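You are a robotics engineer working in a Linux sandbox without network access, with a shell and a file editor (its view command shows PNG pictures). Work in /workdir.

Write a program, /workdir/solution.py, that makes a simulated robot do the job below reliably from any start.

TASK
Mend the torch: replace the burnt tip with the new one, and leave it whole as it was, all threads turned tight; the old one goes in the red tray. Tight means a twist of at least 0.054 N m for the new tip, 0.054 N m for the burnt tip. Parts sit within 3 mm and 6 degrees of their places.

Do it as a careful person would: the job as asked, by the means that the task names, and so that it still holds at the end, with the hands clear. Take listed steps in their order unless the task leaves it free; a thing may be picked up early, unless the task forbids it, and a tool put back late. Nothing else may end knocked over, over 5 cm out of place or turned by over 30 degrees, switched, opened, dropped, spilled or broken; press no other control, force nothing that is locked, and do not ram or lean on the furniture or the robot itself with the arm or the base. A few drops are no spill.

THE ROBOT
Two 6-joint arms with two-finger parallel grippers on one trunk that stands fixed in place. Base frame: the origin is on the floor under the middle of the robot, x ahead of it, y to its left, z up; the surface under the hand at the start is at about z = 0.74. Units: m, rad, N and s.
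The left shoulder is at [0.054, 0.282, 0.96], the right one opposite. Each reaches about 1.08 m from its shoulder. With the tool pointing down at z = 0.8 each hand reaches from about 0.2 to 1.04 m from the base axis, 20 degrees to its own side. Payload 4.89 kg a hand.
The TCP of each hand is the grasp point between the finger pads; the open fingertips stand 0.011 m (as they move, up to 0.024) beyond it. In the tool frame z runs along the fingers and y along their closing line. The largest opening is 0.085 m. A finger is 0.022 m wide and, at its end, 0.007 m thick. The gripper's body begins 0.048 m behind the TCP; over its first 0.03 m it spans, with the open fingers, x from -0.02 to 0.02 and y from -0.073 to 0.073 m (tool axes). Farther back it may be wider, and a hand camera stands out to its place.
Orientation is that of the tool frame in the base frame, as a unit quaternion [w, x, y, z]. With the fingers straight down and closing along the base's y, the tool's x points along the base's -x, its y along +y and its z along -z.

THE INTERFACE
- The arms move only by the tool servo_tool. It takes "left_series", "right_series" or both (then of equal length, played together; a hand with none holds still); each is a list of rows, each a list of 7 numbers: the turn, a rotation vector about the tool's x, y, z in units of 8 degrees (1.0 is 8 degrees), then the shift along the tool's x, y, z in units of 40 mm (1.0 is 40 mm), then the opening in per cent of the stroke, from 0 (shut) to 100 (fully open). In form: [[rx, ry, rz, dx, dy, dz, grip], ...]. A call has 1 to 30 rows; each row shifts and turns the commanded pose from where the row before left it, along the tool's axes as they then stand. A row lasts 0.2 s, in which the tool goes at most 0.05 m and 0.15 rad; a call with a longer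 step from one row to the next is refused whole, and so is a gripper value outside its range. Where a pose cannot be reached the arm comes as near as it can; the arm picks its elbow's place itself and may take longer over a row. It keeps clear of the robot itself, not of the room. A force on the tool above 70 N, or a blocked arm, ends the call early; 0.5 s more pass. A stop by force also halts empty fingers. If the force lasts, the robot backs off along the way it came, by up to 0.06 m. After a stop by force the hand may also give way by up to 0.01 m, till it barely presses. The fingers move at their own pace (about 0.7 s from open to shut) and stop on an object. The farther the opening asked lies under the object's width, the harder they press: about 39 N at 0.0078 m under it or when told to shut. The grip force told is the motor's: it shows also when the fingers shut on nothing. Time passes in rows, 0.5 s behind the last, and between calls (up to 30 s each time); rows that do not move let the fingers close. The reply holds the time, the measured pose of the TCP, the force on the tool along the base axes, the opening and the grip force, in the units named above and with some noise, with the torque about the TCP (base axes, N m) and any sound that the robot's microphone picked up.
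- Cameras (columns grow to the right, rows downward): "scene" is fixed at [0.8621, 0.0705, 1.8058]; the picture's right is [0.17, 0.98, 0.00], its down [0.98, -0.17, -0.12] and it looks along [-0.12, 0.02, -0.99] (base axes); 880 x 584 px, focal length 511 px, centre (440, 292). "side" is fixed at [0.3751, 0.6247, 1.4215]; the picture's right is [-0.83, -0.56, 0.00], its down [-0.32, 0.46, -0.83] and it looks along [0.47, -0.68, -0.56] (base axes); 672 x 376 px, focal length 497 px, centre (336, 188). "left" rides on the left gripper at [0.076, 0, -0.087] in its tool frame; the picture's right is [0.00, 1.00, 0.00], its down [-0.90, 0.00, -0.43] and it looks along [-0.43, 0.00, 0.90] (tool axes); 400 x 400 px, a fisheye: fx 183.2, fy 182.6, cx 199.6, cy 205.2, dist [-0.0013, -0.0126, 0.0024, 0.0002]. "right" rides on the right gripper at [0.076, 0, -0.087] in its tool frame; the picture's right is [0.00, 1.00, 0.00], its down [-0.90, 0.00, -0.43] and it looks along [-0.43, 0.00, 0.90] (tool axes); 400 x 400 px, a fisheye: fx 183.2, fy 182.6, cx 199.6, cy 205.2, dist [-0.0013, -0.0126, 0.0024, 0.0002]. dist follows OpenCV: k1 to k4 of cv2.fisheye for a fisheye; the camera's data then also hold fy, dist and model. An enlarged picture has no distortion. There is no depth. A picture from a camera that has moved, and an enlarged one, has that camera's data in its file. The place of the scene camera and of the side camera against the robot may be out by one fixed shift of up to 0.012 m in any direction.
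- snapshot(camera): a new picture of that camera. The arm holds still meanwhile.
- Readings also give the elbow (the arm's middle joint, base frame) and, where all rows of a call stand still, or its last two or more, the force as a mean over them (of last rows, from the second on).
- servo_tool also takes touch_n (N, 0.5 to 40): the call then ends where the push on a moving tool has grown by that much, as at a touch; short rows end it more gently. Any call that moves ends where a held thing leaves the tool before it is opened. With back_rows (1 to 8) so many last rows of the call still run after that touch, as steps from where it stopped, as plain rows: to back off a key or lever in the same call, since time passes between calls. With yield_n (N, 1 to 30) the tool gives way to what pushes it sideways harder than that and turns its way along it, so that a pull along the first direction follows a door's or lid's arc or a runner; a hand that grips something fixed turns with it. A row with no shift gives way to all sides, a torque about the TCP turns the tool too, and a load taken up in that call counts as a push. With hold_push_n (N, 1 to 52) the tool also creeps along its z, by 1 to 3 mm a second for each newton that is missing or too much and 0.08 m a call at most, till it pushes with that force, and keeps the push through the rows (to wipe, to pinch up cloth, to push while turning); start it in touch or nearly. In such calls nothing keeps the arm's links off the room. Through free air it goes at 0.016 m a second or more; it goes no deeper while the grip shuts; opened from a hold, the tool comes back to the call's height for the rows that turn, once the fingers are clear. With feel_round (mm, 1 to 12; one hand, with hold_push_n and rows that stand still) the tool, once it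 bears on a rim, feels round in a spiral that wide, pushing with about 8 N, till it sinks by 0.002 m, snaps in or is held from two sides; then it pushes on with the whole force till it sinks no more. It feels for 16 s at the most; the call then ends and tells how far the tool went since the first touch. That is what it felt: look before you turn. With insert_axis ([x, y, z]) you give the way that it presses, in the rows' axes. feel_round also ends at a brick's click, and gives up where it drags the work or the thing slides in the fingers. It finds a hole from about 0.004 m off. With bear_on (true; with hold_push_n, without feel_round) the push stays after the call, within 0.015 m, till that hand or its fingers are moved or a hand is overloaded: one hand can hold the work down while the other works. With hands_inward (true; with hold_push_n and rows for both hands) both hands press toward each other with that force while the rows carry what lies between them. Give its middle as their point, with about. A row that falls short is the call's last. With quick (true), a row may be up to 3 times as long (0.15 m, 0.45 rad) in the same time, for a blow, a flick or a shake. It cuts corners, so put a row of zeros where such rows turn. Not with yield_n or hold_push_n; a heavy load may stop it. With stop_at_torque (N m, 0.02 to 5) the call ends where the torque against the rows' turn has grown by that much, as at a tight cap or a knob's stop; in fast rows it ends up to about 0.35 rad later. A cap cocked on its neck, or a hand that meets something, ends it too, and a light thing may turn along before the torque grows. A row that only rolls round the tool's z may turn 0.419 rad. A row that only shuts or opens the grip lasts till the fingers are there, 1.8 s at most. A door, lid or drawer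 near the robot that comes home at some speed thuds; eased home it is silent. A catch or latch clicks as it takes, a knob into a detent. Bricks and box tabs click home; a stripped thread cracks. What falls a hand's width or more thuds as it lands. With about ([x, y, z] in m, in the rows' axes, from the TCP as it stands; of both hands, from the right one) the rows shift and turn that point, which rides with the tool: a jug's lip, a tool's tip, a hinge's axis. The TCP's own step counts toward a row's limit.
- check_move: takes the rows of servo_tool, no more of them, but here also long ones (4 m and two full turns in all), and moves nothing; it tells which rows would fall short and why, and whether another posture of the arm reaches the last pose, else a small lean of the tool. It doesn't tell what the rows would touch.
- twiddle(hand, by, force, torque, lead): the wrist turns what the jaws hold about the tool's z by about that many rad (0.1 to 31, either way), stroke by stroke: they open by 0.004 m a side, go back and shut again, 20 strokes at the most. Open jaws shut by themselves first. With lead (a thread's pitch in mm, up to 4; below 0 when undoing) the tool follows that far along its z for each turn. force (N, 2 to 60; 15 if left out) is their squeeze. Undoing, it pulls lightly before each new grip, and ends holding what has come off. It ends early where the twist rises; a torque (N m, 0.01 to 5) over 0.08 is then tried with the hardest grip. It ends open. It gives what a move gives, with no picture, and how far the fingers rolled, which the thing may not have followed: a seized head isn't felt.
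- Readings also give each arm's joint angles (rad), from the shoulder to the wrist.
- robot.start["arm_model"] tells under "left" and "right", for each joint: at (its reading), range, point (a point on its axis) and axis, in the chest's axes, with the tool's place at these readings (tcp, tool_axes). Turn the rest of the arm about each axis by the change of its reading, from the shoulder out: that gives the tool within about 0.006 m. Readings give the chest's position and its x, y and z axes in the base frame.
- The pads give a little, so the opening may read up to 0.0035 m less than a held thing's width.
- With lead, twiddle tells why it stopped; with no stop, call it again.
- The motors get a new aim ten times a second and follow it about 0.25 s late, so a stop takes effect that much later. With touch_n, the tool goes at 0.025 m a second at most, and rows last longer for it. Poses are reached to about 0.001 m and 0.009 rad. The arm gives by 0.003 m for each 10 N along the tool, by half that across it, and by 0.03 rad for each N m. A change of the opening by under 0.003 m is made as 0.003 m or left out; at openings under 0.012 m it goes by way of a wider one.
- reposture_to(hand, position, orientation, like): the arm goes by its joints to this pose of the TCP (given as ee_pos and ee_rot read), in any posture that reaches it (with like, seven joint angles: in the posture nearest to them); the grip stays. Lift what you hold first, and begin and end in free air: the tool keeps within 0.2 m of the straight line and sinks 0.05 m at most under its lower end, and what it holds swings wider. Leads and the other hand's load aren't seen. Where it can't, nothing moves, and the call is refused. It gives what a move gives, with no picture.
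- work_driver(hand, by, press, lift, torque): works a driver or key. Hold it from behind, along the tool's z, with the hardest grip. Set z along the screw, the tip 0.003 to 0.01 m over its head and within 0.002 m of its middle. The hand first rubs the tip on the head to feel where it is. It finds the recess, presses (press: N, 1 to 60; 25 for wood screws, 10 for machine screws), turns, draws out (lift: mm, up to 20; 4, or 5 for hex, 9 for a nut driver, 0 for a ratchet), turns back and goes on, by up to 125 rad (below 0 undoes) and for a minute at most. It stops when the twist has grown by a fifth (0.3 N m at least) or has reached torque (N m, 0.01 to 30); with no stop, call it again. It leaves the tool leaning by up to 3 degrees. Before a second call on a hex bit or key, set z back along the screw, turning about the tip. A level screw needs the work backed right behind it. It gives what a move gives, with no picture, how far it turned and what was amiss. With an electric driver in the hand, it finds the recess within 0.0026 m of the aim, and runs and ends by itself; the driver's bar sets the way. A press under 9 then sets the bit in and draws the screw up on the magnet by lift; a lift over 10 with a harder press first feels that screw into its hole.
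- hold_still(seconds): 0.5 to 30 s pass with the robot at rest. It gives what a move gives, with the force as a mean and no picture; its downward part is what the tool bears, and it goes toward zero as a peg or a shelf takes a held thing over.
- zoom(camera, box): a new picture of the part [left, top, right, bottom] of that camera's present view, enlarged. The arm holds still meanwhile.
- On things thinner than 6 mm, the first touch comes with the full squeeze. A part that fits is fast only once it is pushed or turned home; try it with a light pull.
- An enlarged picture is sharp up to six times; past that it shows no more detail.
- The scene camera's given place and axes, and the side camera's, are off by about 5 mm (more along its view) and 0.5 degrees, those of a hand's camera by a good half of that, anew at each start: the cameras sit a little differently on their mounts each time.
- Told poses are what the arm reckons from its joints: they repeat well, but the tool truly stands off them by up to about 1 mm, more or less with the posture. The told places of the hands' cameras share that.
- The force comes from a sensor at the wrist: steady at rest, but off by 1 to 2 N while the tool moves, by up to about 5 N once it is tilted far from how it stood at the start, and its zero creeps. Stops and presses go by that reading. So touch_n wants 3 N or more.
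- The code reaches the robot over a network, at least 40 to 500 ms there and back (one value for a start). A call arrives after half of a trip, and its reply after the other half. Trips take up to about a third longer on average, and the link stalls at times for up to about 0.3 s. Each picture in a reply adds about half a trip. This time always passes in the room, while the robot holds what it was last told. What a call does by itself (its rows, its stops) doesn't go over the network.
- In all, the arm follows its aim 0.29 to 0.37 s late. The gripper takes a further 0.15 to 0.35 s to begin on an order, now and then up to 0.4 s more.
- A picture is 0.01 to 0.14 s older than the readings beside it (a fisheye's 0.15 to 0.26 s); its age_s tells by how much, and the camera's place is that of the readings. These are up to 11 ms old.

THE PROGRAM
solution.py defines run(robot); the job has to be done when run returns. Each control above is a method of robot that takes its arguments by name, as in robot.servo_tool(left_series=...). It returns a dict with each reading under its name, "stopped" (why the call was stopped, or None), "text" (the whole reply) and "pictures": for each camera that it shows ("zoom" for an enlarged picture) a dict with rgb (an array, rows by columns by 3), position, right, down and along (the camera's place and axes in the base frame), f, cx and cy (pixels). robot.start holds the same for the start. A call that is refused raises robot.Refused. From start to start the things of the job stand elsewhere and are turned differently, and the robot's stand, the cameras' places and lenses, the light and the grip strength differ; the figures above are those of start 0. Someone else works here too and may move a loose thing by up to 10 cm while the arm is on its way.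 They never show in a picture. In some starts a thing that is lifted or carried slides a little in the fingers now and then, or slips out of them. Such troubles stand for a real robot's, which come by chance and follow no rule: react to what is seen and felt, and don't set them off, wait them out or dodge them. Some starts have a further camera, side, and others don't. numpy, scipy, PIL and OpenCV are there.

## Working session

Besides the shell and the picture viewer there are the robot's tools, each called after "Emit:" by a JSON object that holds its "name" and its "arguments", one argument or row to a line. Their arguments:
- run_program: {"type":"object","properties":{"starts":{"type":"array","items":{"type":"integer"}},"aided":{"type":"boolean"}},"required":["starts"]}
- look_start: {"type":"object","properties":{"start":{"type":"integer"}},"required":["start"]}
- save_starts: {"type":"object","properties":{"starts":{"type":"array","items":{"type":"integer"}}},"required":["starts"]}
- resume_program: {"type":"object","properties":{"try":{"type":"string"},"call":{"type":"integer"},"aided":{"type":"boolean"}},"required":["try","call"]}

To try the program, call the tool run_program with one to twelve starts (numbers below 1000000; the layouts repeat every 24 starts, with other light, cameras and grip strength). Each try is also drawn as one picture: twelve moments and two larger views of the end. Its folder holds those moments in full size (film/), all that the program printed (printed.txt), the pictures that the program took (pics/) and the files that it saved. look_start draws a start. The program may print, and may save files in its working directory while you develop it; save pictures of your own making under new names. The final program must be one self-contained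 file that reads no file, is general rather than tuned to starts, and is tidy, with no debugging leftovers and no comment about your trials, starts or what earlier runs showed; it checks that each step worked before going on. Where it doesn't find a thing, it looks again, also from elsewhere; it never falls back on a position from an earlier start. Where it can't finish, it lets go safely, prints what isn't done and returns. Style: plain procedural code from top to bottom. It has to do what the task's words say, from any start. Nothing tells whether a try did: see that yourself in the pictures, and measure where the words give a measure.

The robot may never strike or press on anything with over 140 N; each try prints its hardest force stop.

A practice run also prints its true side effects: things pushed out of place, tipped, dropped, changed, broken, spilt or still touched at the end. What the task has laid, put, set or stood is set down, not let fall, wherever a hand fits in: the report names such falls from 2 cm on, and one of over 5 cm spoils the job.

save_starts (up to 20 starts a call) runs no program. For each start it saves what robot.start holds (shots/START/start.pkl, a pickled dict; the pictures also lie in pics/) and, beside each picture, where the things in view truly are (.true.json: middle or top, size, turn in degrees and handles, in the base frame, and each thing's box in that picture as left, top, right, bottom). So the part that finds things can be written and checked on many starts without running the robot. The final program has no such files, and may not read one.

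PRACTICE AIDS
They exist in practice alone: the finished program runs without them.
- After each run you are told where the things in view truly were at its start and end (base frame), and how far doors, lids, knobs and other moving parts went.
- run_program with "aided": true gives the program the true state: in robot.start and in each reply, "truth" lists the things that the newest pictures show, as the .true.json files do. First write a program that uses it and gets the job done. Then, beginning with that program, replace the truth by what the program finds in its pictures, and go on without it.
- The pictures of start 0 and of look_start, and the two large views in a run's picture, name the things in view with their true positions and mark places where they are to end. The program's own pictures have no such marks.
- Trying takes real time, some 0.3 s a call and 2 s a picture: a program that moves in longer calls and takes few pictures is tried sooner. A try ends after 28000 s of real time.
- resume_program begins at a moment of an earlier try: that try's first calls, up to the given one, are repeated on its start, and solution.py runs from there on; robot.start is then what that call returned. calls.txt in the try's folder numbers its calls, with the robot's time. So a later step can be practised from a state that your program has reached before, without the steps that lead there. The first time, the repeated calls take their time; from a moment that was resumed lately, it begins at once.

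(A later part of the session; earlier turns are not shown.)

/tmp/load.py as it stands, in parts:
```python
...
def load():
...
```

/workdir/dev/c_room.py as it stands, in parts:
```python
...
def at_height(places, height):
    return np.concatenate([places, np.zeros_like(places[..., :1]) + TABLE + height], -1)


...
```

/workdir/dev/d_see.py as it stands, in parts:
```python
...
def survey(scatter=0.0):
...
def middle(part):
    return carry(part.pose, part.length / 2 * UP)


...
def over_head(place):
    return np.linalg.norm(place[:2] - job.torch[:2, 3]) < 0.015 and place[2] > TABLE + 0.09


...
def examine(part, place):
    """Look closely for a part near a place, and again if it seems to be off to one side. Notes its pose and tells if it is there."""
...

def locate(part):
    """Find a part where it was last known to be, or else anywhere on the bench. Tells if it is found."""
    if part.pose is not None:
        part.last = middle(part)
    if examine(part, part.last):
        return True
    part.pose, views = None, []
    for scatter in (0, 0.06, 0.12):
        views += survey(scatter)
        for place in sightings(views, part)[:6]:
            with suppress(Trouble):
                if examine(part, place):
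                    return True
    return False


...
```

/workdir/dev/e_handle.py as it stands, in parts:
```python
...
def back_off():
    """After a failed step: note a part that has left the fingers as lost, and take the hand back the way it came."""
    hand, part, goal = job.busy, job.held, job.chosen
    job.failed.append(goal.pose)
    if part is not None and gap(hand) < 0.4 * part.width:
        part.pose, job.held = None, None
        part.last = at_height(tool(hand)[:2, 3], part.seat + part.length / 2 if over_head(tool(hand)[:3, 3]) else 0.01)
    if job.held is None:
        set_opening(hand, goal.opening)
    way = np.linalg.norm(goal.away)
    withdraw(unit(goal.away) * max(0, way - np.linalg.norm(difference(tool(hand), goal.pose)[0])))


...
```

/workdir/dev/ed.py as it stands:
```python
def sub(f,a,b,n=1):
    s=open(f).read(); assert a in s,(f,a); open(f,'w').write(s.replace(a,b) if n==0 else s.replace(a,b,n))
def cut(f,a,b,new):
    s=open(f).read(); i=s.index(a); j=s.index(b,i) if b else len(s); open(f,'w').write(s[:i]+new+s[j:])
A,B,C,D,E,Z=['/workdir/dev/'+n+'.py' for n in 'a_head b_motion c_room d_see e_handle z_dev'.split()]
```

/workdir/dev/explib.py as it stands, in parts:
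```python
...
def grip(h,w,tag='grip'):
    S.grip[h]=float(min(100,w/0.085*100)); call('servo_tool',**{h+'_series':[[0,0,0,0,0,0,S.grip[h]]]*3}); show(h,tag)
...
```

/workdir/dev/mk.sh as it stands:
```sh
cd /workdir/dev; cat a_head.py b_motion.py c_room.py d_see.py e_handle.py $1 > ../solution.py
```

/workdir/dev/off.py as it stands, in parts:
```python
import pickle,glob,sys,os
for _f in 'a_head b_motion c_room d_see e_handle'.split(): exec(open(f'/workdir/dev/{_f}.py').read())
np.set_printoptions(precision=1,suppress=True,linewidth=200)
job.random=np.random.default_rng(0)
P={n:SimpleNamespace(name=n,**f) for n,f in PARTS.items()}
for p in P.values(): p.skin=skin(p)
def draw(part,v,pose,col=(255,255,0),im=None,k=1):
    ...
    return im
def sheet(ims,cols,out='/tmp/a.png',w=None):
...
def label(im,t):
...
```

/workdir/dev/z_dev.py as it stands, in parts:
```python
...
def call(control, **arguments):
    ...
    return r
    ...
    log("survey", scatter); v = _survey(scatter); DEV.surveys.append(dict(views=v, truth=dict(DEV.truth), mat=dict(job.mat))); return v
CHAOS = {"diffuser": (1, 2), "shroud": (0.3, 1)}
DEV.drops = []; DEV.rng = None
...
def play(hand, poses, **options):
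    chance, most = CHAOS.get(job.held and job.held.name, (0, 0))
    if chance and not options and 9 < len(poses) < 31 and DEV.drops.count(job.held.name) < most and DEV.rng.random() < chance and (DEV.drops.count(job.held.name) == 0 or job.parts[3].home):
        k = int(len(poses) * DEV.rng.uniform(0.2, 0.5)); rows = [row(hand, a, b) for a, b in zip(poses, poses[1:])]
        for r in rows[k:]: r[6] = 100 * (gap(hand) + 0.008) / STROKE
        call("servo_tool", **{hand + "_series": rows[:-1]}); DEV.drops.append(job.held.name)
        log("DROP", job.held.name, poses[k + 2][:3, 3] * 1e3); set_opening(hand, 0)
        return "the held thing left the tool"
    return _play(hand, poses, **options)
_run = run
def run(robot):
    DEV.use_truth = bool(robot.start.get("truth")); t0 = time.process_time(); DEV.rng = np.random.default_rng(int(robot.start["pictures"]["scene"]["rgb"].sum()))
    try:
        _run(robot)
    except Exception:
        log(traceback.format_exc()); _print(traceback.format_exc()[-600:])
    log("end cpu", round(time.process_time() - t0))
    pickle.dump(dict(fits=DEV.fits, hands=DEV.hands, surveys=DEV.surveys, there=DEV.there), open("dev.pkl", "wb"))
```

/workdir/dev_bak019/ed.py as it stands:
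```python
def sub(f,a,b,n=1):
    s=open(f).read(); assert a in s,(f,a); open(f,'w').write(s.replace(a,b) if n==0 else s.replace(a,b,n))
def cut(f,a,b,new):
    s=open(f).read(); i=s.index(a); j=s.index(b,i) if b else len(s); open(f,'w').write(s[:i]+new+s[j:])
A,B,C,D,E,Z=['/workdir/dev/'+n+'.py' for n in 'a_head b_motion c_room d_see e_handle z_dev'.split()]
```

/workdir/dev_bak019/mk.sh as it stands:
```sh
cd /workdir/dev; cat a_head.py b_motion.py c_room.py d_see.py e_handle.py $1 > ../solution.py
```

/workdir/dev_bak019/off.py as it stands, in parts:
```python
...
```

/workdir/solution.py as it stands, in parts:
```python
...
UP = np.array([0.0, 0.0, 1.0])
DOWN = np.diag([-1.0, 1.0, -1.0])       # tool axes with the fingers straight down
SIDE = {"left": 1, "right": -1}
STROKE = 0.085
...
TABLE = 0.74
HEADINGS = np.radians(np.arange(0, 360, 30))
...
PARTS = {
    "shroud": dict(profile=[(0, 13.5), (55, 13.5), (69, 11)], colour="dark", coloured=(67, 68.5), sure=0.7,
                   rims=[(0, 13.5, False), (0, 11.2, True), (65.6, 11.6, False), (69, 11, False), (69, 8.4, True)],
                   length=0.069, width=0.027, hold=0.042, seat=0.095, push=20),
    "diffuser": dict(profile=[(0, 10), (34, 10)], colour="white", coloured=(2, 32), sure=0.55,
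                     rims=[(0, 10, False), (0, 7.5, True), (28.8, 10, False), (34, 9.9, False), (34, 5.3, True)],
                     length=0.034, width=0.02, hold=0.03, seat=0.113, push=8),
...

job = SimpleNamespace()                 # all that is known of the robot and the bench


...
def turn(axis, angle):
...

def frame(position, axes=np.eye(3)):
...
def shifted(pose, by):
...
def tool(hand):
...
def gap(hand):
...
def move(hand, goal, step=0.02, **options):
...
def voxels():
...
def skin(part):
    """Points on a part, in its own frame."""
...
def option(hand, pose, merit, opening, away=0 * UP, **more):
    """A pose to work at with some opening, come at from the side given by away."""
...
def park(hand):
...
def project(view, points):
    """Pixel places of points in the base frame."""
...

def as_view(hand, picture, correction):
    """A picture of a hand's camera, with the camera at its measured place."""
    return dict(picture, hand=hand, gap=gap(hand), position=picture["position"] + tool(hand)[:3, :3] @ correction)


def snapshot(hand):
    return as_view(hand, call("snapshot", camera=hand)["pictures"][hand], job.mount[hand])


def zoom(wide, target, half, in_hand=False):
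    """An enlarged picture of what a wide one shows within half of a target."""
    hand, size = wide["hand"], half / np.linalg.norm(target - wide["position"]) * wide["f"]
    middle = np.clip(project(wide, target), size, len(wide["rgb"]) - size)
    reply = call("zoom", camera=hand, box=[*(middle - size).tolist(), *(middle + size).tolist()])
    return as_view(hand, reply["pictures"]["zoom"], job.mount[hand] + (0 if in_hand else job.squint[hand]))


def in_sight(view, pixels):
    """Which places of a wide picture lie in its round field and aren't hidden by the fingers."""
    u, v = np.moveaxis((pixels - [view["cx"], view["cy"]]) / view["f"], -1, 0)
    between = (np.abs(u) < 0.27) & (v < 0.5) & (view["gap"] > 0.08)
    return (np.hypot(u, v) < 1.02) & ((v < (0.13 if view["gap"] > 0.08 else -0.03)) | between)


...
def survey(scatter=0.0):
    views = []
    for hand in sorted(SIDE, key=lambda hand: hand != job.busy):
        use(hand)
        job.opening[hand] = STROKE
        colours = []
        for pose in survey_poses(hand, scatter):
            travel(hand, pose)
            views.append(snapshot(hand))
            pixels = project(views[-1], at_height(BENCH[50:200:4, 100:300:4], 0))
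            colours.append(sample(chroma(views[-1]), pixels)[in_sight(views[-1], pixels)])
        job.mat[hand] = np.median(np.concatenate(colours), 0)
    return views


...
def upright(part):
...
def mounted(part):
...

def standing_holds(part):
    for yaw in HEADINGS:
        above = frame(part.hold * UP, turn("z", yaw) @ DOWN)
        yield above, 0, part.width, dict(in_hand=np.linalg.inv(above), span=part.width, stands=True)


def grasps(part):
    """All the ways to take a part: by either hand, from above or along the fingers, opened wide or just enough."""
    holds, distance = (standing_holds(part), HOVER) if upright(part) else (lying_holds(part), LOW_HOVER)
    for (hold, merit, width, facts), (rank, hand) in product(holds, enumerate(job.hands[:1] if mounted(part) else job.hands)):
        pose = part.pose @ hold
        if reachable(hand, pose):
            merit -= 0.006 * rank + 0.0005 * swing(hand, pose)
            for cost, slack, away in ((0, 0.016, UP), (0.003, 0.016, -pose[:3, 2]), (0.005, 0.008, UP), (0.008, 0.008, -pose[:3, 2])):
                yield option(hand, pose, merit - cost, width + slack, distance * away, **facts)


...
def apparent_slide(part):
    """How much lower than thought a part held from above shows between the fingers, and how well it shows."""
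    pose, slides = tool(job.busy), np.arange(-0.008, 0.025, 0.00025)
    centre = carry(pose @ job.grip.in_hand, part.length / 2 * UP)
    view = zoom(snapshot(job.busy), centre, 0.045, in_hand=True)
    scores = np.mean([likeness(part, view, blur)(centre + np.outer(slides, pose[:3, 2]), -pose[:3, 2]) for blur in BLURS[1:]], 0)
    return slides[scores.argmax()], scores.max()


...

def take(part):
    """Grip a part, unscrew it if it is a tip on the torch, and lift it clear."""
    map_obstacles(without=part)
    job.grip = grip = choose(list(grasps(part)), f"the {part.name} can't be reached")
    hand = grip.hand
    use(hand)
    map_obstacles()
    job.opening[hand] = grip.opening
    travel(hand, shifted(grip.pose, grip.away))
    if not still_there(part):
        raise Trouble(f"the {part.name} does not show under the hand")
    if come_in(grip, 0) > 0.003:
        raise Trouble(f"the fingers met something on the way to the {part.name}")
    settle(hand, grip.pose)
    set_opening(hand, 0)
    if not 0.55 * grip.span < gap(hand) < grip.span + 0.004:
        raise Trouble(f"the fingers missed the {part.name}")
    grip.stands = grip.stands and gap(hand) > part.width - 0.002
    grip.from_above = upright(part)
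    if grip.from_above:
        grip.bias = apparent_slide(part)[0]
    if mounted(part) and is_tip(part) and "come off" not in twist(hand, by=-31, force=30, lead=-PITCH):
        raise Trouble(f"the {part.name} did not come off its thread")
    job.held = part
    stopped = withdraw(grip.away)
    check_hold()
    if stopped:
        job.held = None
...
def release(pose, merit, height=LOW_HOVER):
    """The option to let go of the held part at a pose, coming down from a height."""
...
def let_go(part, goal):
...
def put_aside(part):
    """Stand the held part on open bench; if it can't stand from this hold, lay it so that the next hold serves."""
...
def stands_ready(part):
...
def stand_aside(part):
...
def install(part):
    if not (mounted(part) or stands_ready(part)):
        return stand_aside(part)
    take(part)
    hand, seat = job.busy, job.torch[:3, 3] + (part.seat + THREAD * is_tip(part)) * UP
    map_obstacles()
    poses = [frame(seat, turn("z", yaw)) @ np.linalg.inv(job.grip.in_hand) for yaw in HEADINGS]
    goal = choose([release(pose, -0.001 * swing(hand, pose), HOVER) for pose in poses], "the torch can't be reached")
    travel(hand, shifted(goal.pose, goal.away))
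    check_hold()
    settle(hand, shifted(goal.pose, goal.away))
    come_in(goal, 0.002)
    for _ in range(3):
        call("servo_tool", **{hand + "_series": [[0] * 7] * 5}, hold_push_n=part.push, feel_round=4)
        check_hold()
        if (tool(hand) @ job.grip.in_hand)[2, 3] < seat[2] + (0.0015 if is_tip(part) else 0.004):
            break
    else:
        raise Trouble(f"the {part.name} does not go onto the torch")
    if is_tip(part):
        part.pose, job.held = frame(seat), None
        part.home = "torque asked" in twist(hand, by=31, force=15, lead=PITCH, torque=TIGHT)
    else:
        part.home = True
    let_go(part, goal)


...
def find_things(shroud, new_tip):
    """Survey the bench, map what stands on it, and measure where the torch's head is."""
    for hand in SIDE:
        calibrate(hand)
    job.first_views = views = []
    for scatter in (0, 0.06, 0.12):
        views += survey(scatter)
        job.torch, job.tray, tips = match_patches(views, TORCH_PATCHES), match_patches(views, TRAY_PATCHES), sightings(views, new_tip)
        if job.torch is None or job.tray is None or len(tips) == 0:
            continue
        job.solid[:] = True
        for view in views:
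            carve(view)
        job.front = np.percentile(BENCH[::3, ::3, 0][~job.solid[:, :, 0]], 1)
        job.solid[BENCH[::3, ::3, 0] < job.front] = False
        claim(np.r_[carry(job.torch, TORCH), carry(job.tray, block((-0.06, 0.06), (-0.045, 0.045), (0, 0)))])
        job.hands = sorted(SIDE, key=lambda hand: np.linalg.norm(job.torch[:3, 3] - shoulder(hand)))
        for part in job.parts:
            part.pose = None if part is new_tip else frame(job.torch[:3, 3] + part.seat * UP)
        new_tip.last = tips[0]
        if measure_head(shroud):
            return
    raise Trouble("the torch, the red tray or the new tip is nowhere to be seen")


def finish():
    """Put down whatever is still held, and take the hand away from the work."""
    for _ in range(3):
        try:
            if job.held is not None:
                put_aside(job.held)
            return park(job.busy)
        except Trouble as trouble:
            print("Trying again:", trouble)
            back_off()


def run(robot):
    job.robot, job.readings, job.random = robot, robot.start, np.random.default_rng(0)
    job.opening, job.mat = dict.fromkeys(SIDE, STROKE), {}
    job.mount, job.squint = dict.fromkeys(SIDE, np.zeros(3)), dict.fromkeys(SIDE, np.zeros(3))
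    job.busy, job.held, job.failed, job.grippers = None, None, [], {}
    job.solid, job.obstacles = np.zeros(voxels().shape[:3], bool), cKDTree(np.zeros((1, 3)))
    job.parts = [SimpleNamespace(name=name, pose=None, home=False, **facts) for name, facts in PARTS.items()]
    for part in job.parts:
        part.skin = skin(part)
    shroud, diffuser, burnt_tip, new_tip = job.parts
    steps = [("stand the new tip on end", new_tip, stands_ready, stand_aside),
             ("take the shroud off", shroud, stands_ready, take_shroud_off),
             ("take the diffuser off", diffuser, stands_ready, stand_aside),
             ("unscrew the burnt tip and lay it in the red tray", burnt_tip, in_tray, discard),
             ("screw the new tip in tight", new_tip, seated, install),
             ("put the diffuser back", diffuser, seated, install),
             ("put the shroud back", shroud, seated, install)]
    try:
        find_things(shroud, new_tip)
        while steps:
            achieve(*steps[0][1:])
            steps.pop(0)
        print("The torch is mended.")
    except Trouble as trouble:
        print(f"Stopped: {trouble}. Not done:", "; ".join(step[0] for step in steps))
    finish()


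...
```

View /tmp/a.png

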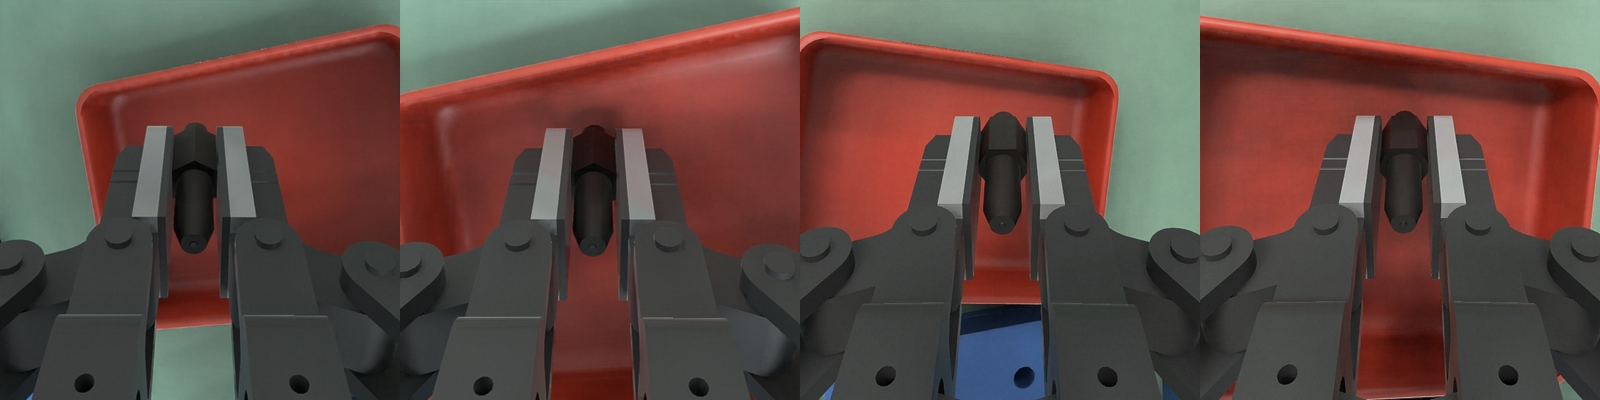

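```bash
cd /workdir; cat > /tmp/e.py <<'EOF'
exec(open('/workdir/dev/ed.py').read())
sub(A,'(0, 7.5, True)','(0, 8, True)')
cut(D,'def as_view(hand, picture, correction):','def in_sight','''def as_view(hand, picture, correction):
    """A picture of a hand's camera, with the camera at its measured place."""
    position = picture["position"] + tool(hand)[:3, :3] @ correction
    return dict(picture, hand=hand, gap=gap(hand), correction=correction, position=position)


def snapshot(hand, with_squint=True):
    return as_view(hand, call("snapshot", camera=hand)["pictures"][hand], job.mount[hand] + with_squint * job.squint[hand])


def zoom(wide, target, half):
    """An enlarged picture of what a wide one shows within half of a target."""
    size = half / np.linalg.norm(target - wide["position"]) * wide["f"]
    centre = np.clip(project(wide, target), size, len(wide["rgb"]) - size)
    reply = call("zoom", camera=wide["hand"], box=[*(centre - size).tolist(), *(centre + size).tolist()])
    return as_view(wide["hand"], reply["pictures"]["zoom"], wide["correction"])


''')
sub(D,'views.append(snapshot(hand))','views.append(snapshot(hand, with_squint=False))')
sub(E,'zoom(snapshot(job.busy), centre, 0.045, in_hand=True)','zoom(snapshot(job.busy, with_squint=False), centre, 0.045)')
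cut(E,'def standing_holds(part):','def grasps','''def standing_holds(part):
    """Holds on a standing part, likewise: straight from above or, for tight places on the bench, slanted."""
    for yaw in HEADINGS:
        above = frame(part.hold * UP, turn("z", yaw) @ DOWN)
        yield above, 0, part.width, dict(in_hand=np.linalg.inv(above), span=part.width, stands=True, from_above=True)
        for slant in () if mounted(part) else (-0.8, -0.5, -0.25, 0.25, 0.5, 0.8):
            slanted = frame(0.6 * part.length * UP, turn("ZY", [yaw, slant]) @ DOWN) @ frame(-0.014 * UP)
            yield slanted, -0.03, part.width, dict(in_hand=np.linalg.inv(slanted), span=part.width, stands=True)


''')
sub(E,'''    grip.from_above = upright(part)
''','')
sub(E,'''yield option(hand, pose, merit - cost, width + slack, distance * away, **facts)''','''yield option(hand, pose, merit - cost, width + slack, distance * away, **{"from_above": False, **facts})''')
sub(E,'''    if not (mounted(part) or stands_ready(part)):
        return stand_aside(part)
    take(part)
''','''    take(part)
    if not (job.grip.from_above and (mounted(part) or stands_ready(part))):
        return put_aside(part)
''')
cut(E,'def finish():','def run(robot)','''def finish():
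    """Put down whatever is still held, if need be right where the hand is, and take the hand away from the work."""
    if job.held is not None:
        with suppress(Trouble):
            put_aside(job.held)
    if job.held is not None:
        start = tool(job.busy)
        move(job.busy, shifted(start, (TABLE - start[2, 3]) * UP), 0.005, touch_n=4)
        let_go(job.held, release(tool(job.busy), 0))
    with suppress(Trouble):
        park(job.busy)


''')
sub(Z,'CHAOS = {"diffuser": (1, 2), "shroud": (0.3, 1)}','CHAOS = {"diffuser": (0.3, 1), "shroud": (0.7, 2)}')
sub(Z,'DEV.rng.uniform(0.2, 0.5)','DEV.rng.choice([0.0, 0.08, 0.2, 0.6, 0.7])')
sub(Z,'poses[k + 2]','poses[min(k + 2, len(poses) - 1)]')
sub(Z,'rows[:-1]','rows[:k + 5]')
EOF
python /tmp/e.py && sh dev/mk.sh z_dev.py && python -c "import ast;ast.parse(open('/workdir/solution.py').read())"
```

```text
(no output)
```

Emit:
{"name": "run_program", "arguments": {
  "starts": [17,23,24,25,27],
  "aided": true
}}

```text
start 17: the program ran to its end; ended at 584 s after 250 calls; force stops 0; side effects: none; picture: runs/027_start17/film.png
truly, at the start (base frame, m): new tip middle [0.744, 0.328, 0.746], turned 9.0 degrees; torch shroud middle [0.835, 0.12, 0.87], turned -90.0 degrees; red tray top [0.725, 0.176, 0.744], turned -73.0 degrees
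truly, at the end (base frame, m): new tip middle [0.66, 0.33, 0.762], turned 179.0 degrees; torch shroud middle [0.834, 0.12, 0.883], turned -89.0 degrees; red tray top [0.725, 0.176, 0.744], turned -73.0 degrees
Trying again: the left arm did not get where it was sent (the held thing left the tool)
Stopped: the shroud did not get to its place. Not done: take the shroud off; take the diffuser off; unscrew the burnt tip and lay it in the red tray; screw the new tip in tight; put the diffuser back; put the shroud back

start 23: the program ran to its end; ended at 949 s after 356 calls; force stops 0; side effects: none; picture: runs/027_start23/film.png
truly, at the start (base frame, m): new tip middle [0.644, -0.007, 0.746], turned 176.0 degrees; torch shroud middle [0.735, -0.03, 0.87], turned -90.0 degrees; burnt tip middle [0.735, -0.03, 0.879], turned -90.0 degrees; red tray top [0.806, 0.056, 0.744], turned 50.0 degrees; round bush middle [0.725, 0.21, 0.759], turned -90.0 degrees
truly, at the end (base frame, m): new tip middle [0.735, -0.03, 0.879], turned 59.0 degrees; torch shroud middle [0.735, -0.03, 0.87], turned -91.0 degrees; burnt tip middle [0.822, 0.064, 0.75], turned -152.0 degrees; red tray top [0.806, 0.056, 0.744], turned 50.0 degrees
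The torch is mended.

start 24: the program ran to its end; ended at 1045 s after 397 calls; force stops 0; side effects: none; picture: runs/027_start24/film.png
truly, at the start (base frame, m): new tip middle [0.817, 0.053, 0.746], turned -54.0 degrees; torch shroud middle [0.785, 0.02, 0.87], turned -90.0 degrees; burnt tip middle [0.785, 0.02, 0.879], turned -90.0 degrees; red tray top [0.809, 0.172, 0.744], turned 93.0 degrees; round bush middle [0.775, 0.26, 0.759], turned -90.0 degrees; square end piece middle [0.795, 0.345, 0.75], turned -90.0 degrees; round bush middle [0.835, 0.26, 0.759], turned -90.0 degrees; red tray middle [0.809, 0.172, 0.755], turned 93.0 degrees
truly, at the end (base frame, m): gas diffuser middle [0.785, 0.02, 0.87], turned -90.0 degrees; new tip middle [0.785, 0.02, 0.879], turned 180.0 degrees; torch shroud middle [0.785, 0.02, 0.87], turned -59.0 degrees; burnt tip middle [0.807, 0.177, 0.75], turned 12.0 degrees; red tray top [0.809, 0.172, 0.744], turned 93.0 degrees
The torch is mended.

start 25: the program ran to its end; ended at 1207 s after 503 calls; force stops 0; side effects: none; picture: runs/027_start25/film.png
truly, at the start (base frame, m): new tip middle [0.678, 0.101, 0.746], turned 5.0 degrees; torch shroud middle [0.785, -0.03, 0.87], turned -90.0 degrees; red tray top [0.854, 0.026, 0.744], turned -99.0 degrees
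truly, at the end (base frame, m): new tip middle [0.785, -0.03, 0.879], turned 156.0 degrees; torch shroud middle [0.785, -0.03, 0.869], turned -51.0 degrees; burnt tip middle [0.852, 0.021, 0.75], turned 165.0 degrees; red tray top [0.854, 0.026, 0.744], turned -99.0 degrees
Trying again: the right arm did not get where it was sent (the held thing left the tool)
Trying again: the right arm did not get where it was sent (the held thing left the tool)
The torch is mended.

start 27: the program ran to its end; ended at 1581 s after 637 calls; force stops 0; side effects: none; picture: runs/027_start27/film.png
truly, at the start (base frame, m): new tip middle [0.674, 0.058, 0.746], turned -110.0 degrees; torch shroud middle [0.835, 0.02, 0.87], turned -90.0 degrees; red tray top [0.887, 0.109, 0.744], turned -5.0 degrees; round bush middle [0.825, 0.26, 0.759], turned -90.0 degrees; square end piece middle [0.845, 0.345, 0.75], turned -90.0 degrees
truly, at the end (base frame, m): new tip middle [0.835, 0.02, 0.879], turned 121.0 degrees; torch shroud middle [0.835, 0.02, 0.87], turned 1.0 degrees; burnt tip middle [0.887, 0.115, 0.75], turned 131.0 degrees; red tray top [0.887, 0.109, 0.744], turned -5.0 degrees
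Trying again: the left arm did not get where it was sent (the held thing left the tool)
Trying again: the left arm did not get where it was sent (the held thing left the tool)
Trying again: the left arm did not get where it was sent (the held thing left the tool)
The torch is mended.
```

```bash
cd /workdir; grep -A40 DROP runs/027_start17/log.txt | cut -c1-130; for r in runs/027_start2[57]/; do echo $r; grep -A9 DROP $r/log.txt | grep "DROP\|fit\|survey\|grip" | cut -c1-130; done; cat > /tmp/s.py <<'EOF'
exec(open('/workdir/dev/off.py').read())
ims=[]
F=[f for f in pickle.load(open('runs/027_start17/dev.pkl','rb'))['fits'] if f['name']=='shroud']
for f in F[1:5]:
    for v in f['views']: ims.append(label(draw(P[f['name']],v,f['pose']),f"{f['score']:.2f}"))
sheet(ims,4,w=380)
EOF
python /tmp/s.py
```

```text
   266 DROP shroud [846.9 132.2 976.9]
   268 PRINT Trying again: the left arm did not get where it was sent (the held thing left the tool)
   279 fit shroud 0.31 err [  24.8   32.3 -105. ] yaw 180/-89.0 tilt 0/2 at [834. 120. 883.]
   279    FIT BAD
   279 survey 0
   355 fit shroud 0.30 err [ -68.6  203.4 -120.6] yaw -67/-89.0 tilt 74/2 at [834. 120. 883.]
   355    FIT BAD
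   368 fit shroud 0.37 err [-153.8  190.4 -126.1] yaw 126/-89.0 tilt 100/2 at [834. 120. 883.]
   368    FIT BAD
   368 survey 0.06
   440 fit shroud 0.34 err [ -63.4  207.4 -119.8] yaw -70/-89.0 tilt 73/2 at [834. 120. 883.]
   440    FIT BAD
   453 fit shroud 0.40 err [-161.6  187.2 -124.6] yaw 118/-89.0 tilt 103/2 at [834. 120. 883.]
   453    FIT BAD
   468 fit shroud 0.37 err [  -3.5   55.8 -108.5] yaw -0/-89.0 tilt 0/2 at [834. 120. 883.]
   468    FIT BAD
   468 survey 0.12
   544 fit shroud 0.26 err [ -76.4  204.7 -124.2] yaw -54/-89.0 tilt 81/2 at [834. 120. 883.]
   544    FIT BAD
   556 fit shroud 0.36 err [-162.2  187.  -127.1] yaw 100/-89.0 tilt 97/2 at [834. 120. 883.]
   556    FIT BAD
   571 fit shroud 0.38 err [ -37.1   35.6 -118.3] yaw -89/-89.0 tilt 90/2 at [834. 120. 883.]
   571    FIT BAD
   571 PRINT Stopped: the shroud did not get to its place. Not done: take the shroud off; take the diffuser off; unscrew the burnt
   584 end cpu 81
runs/027_start25/
   299 DROP shroud [ 630.  -120.   904.7]
   314 fit shroud 1.05 err [0.1 0.4 0.5] yaw -0/-90.0 tilt 0/0 at [ 629. -121.  774.]
   330 fit diffuser 1.09 err [ 0.1  0.  -0.3] yaw 180/-90.0 tilt 0/0 at [785. -30. 870.]
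   330    grip right span 0.02 open 0.036 stands True room 8.2 away [ 0.  0. 80.] axis in hand [  -0.   -0. -100.] cpu 0
   908 DROP shroud [785.2 -29.6 977. ]
   922 fit shroud 0.44 err [110.  -89.  118.4] yaw 180/-12.0 tilt 0/90 at [666.  67. 754.]
   936 fit shroud 0.34 err [117.  -94.1 103.7] yaw -0/-12.0 tilt 0/90 at [666.  67. 754.]
   936 survey 0
  1010 fit shroud 1.04 err [ 0.4  0.5 -0.5] yaw 77/-12.0 tilt 90/90 at [666.  67. 754.]
runs/027_start27/
   233 DROP shroud [761.8 -38.9 976.4]
   249 fit shroud 0.29 err [ 35.6 -44.2   8.6] yaw 109/102.0 tilt 111/90 at [628. -54. 754.]
   249 survey 0
   330 fit shroud 0.99 err [ 0.2 -0.2 -0.5] yaw -168/102.0 tilt 90/90 at [628. -54. 754.]
   330    grip left span 0.027 open 0.043 stands True room 30.0 away [ 0.  0. 50.] axis in hand [-71.1  -0.  -70.3] cpu 0
  1039 DROP diffuser [828.2  21.8 983. ]
  1053 fit diffuser 0.37 err [ 53.6  -6.4 117.2] yaw -0/-55.0 tilt 0/90 at [766.  32. 750.]
  1053 survey 0
  1128 fit diffuser 1.14 err [-0.3 -0.8  0. ] yaw 35/-55.0 tilt 90/90 at [766.  32. 750.]
  1128    grip left span 0.02 open 0.036 stands False room 18.8 away [ 0.  0. 50.] axis in hand [-87.8  -0.   47.9] cpu 0
  1351 DROP shroud [830.2  21.1 977. ]
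  1366 fit shroud 0.38 err [ 59.6 -19.1 126.9] yaw 180/110.0 tilt 0/90 at [787.  40. 754.]
  1366 survey 0
  1440 fit shroud 1.12 err [ 0.2 -0.2 -0.5] yaw -160/110.0 tilt 90/90 at [787.  40. 754.]
  1440    grip left span 0.027 open 0.043 stands True room 13.9 away [-33.  -12.1  35.5] axis in hand [ 71.1   0.  -70.3] cpu 0
```

View /tmp/a.png

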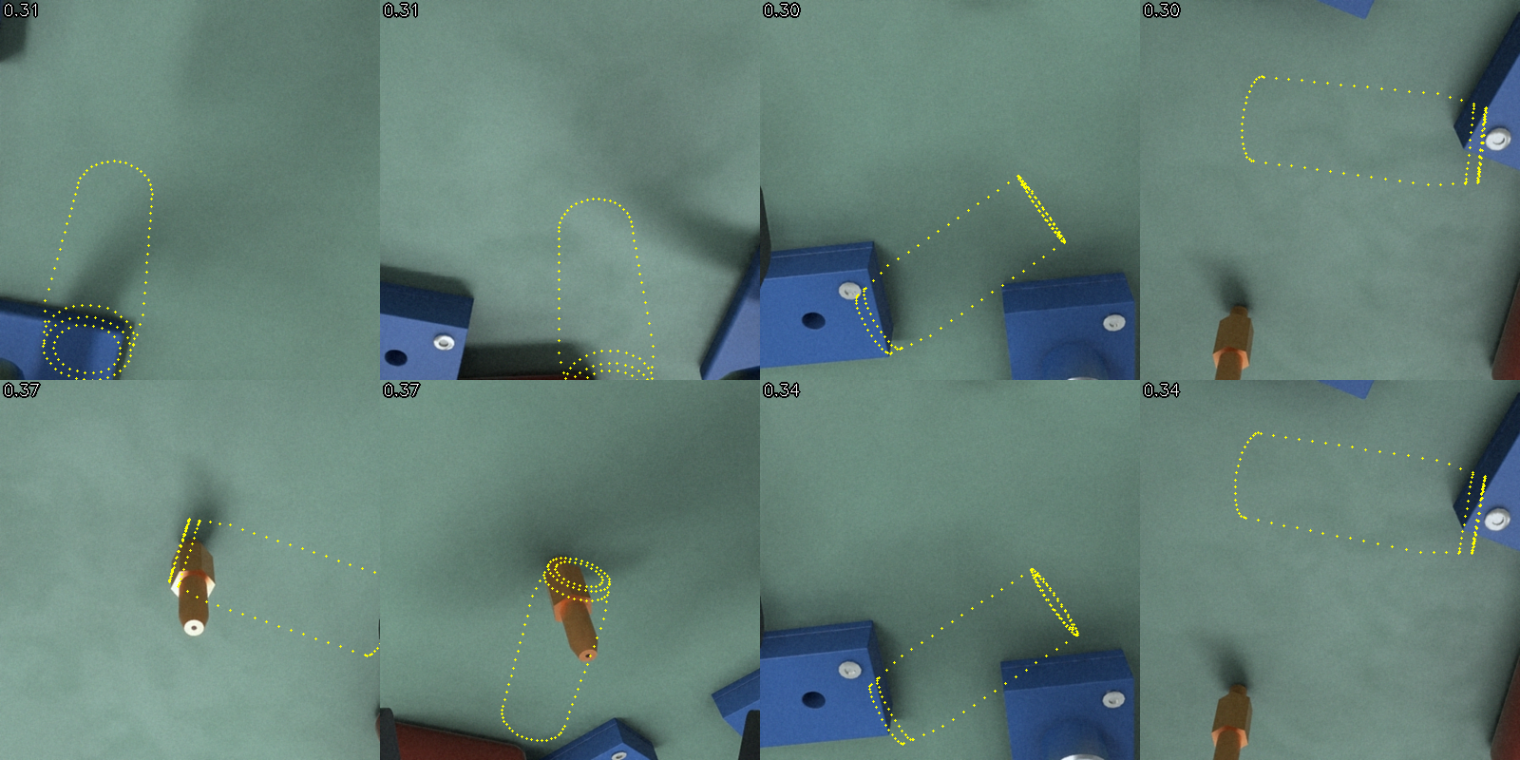

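```bash
cd /workdir; cat > /tmp/e.py <<'EOF'
exec(open('/workdir/dev/ed.py').read())
cut(D,'def locate(part):','    for scatter in (0, 0.06, 0.12):\n        views += survey(scatter)\n        for place','''def locate(part):
    """Find a part where it was last known to be, or else on the torch, or anywhere on the bench. Tells if it is found."""
    if part.pose is not None:
        part.last = middle(part)
    on_torch = job.torch[:3, 3] + (part.seat + part.length / 2) * UP
    places = [part.last, on_torch] if np.linalg.norm((part.last - on_torch)[:2]) > 0.04 else [on_torch, part.last]
    if any(examine(part, place) for place in places):
        return True
    part.pose, views = None, []
''')
sub(E,'''        part.pose, job.held = None, None
        part.last = at_height(tool(hand)[:2, 3], part.seat + part.length / 2 if over_head(tool(hand)[:3, 3]) else 0.01)
''','''        part.pose, part.last, job.held = None, at_height(tool(hand)[:2, 3], 0.01), None
''')
EOF
python /tmp/e.py; sed -n '/^def locate(part)/,/^def locate_tray/p' dev/d_see.py
```

```text
def locate(part):
    """Find a part where it was last known to be, or else on the torch, or anywhere on the bench. Tells if it is found."""
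    if part.pose is not None:
        part.last = middle(part)
    on_torch = job.torch[:3, 3] + (part.seat + part.length / 2) * UP
    places = [part.last, on_torch] if np.linalg.norm((part.last - on_torch)[:2]) > 0.04 else [on_torch, part.last]
    if any(examine(part, place) for place in places):
        return True
    part.pose, views = None, []
    for scatter in (0, 0.06, 0.12):
        views += survey(scatter)
        for place in sightings(views, part)[:6]:
            with suppress(Trouble):
                if examine(part, place):
                    return True
    return False


def locate_tray():
```

```bash
cd /workdir; cat > /tmp/e.py <<'EOF'
exec(open('/workdir/dev/ed.py').read())
sub(A,'''job = SimpleNamespace()                 # all that is known of the robot and the bench
''','''job = SimpleNamespace()                 # all that is known of the robot and the bench: see begin()
''')
cut(E,'def run(robot):','    shroud, diffuser, burnt_tip, new_tip = job.parts','''def begin(robot):
    job.robot, job.readings, job.random = robot, robot.start, np.random.default_rng(0)
    job.opening = dict.fromkeys(SIDE, STROKE)           # what each gripper was last told
    job.mount = dict.fromkeys(SIDE, np.zeros(3))        # each camera's offset, measured on the fingers
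    job.squint = dict.fromkeys(SIDE, np.zeros(3))       # its further offset, measured on the torch
    job.mat = {}                                        # the bench's colour in each camera
    job.first_views = []                                # the first survey
    job.torch = job.tray = job.front = None             # their poses, and the x of the bench's front edge
    job.solid = np.zeros(voxels().shape[:3], bool)      # space that unknown things may take up
    job.obstacles = cKDTree(np.zeros((1, 3)))           # points on everything that is to be kept clear of
    job.grippers = {}                                   # the gripper's shape at each opening
    job.hands, job.busy = list(SIDE), None              # the hands, nearer to the torch first; the one at work
    job.held = job.grip = None                          # the part in that hand, and how it was taken
    job.chosen, job.failed = None, []                   # the option chosen last, and poses that did not work out
    job.parts = [SimpleNamespace(name=name, pose=None, last=None, home=False, **facts) for name, facts in PARTS.items()]
    for part in job.parts:
        part.skin = skin(part)


def run(robot):
    begin(robot)
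''')
sub(E,'''    job.first_views = views = []
''','''    views = job.first_views
''')
EOF
python /tmp/e.py; sh dev/mk.sh; awk 'length>120 {print FILENAME":"FNR": "$0}' dev/[a-e]_*.py | cut -c5-; wc solution.py; python -m pyflakes solution.py 2>&1 | head
```

```text
c_room.py:70:         job.grippers[opening] = np.concatenate([np.c_[points, np.full(len(points), margin)] for points, margin in pieces])
c_room.py:77:     rise = np.arctan2(height, reach) + np.arccos(np.clip((reach ** 2 + height ** 2 + 0.027) / (0.85 * np.hypot(reach, height)), -1, 1))
c_room.py:112:         climb_out = [each.away + lift * UP for lift in (0.025, 0.05, 0.075) if distance and each.pose[2, 3] < TABLE + 0.07]
d_see.py:31:     return as_view(hand, call("snapshot", camera=hand)["pictures"][hand], job.mount[hand] + with_squint * job.squint[hand])
d_see.py:100:     """The best fit within scope of a centre: the best of many trials on the blurred score, followed through the sharper."""
d_see.py:147:         scores = [lambda trials, edges=edge_map(view, blur): edge_match(view, edges, points - trials[:, None], tangents).mean(1)
d_see.py:224:         score += cv2.GaussianBlur(plan, (0, 0), part.width / 3 / CELL) - cv2.GaussianBlur(plan, (0, 0), 1.25 * part.width / CELL)
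d_see.py:235:     """The part's edges as an eye far out on its y axis sees them: points, tangents, and the end that each needs in view."""
d_see.py:237:     points, tangents = strokes([((side * r0, 0, h0), (side * r1, 0, h1)) for (h0, r0), (h1, r1) in zip(profile, profile[1:])
d_see.py:258:     """A score of how well the part's outline and colour fit a view, for trial places of its middle and ways of its axis."""
d_see.py:283:     fits = [search(scores, [*at_height(place[:2], height + part.length / 2), 0, np.pi / 2], [*scope, 0, 0], [0.002] * 3 + [0, 0])]
d_see.py:285:         fit = search(scores, [*at_height(place[:2], height + part.width / 2), yaw, 0], [*scope, np.pi / 2, 0], [0.002] * 3 + [0.1, 0.1])
d_see.py:348:     """Look closely for a part near a place, and again if it seems to be off to one side. Notes its pose and tells if it is there."""
d_see.py:368:     """Find a part where it was last known to be, or else on the torch, or anywhere on the bench. Tells if it is found."""
e_handle.py:17:     From a plain slanted hold it can be stood on end. The random ones, rolled, askew or end to end, are for tight places.
e_handle.py:30:                part.width + 0.026 * abs(skew), dict(in_hand=np.linalg.inv(origin @ across), span=part.width, stands=stands))
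e_handle.py:49:     for (hold, merit, width, facts), (rank, hand) in product(holds, enumerate(job.hands[:1] if mounted(part) else job.hands)):
e_handle.py:53:             for cost, slack, away in ((0, 0.016, UP), (0.003, 0.016, -pose[:3, 2]), (0.005, 0.008, UP), (0.008, 0.008, -pose[:3, 2])):
e_handle.py:58:     """Bring the tool to a chosen pose, and a little beyond, feeling its way. Tells how far short of the pose it stopped."""
e_handle.py:76:     scores = np.mean([likeness(part, view, blur)(centre + np.outer(slides, pose[:3, 2]), -pose[:3, 2]) for blur in BLURS[1:]], 0)
e_handle.py:170:     merits = 0.5 * np.minimum(spare, 0.1) - 0.05 * sum(np.linalg.norm(spots - place, axis=1) for place in (here, job.torch[:3, 3]))
e_handle.py:232:     for x, y, yaw, lean, spin in product((0, -0.015, 0.015), (0, -0.008, 0.008), HEADINGS, (0.5, np.pi / 2), HEADINGS[::3]):
e_handle.py:296:         job.torch, job.tray, tips = match_patches(views, TORCH_PATCHES), match_patches(views, TRAY_PATCHES), sightings(views, new_tip)
 1122  6802 53022 solution.py
python3.13: No module named pyflakes
```

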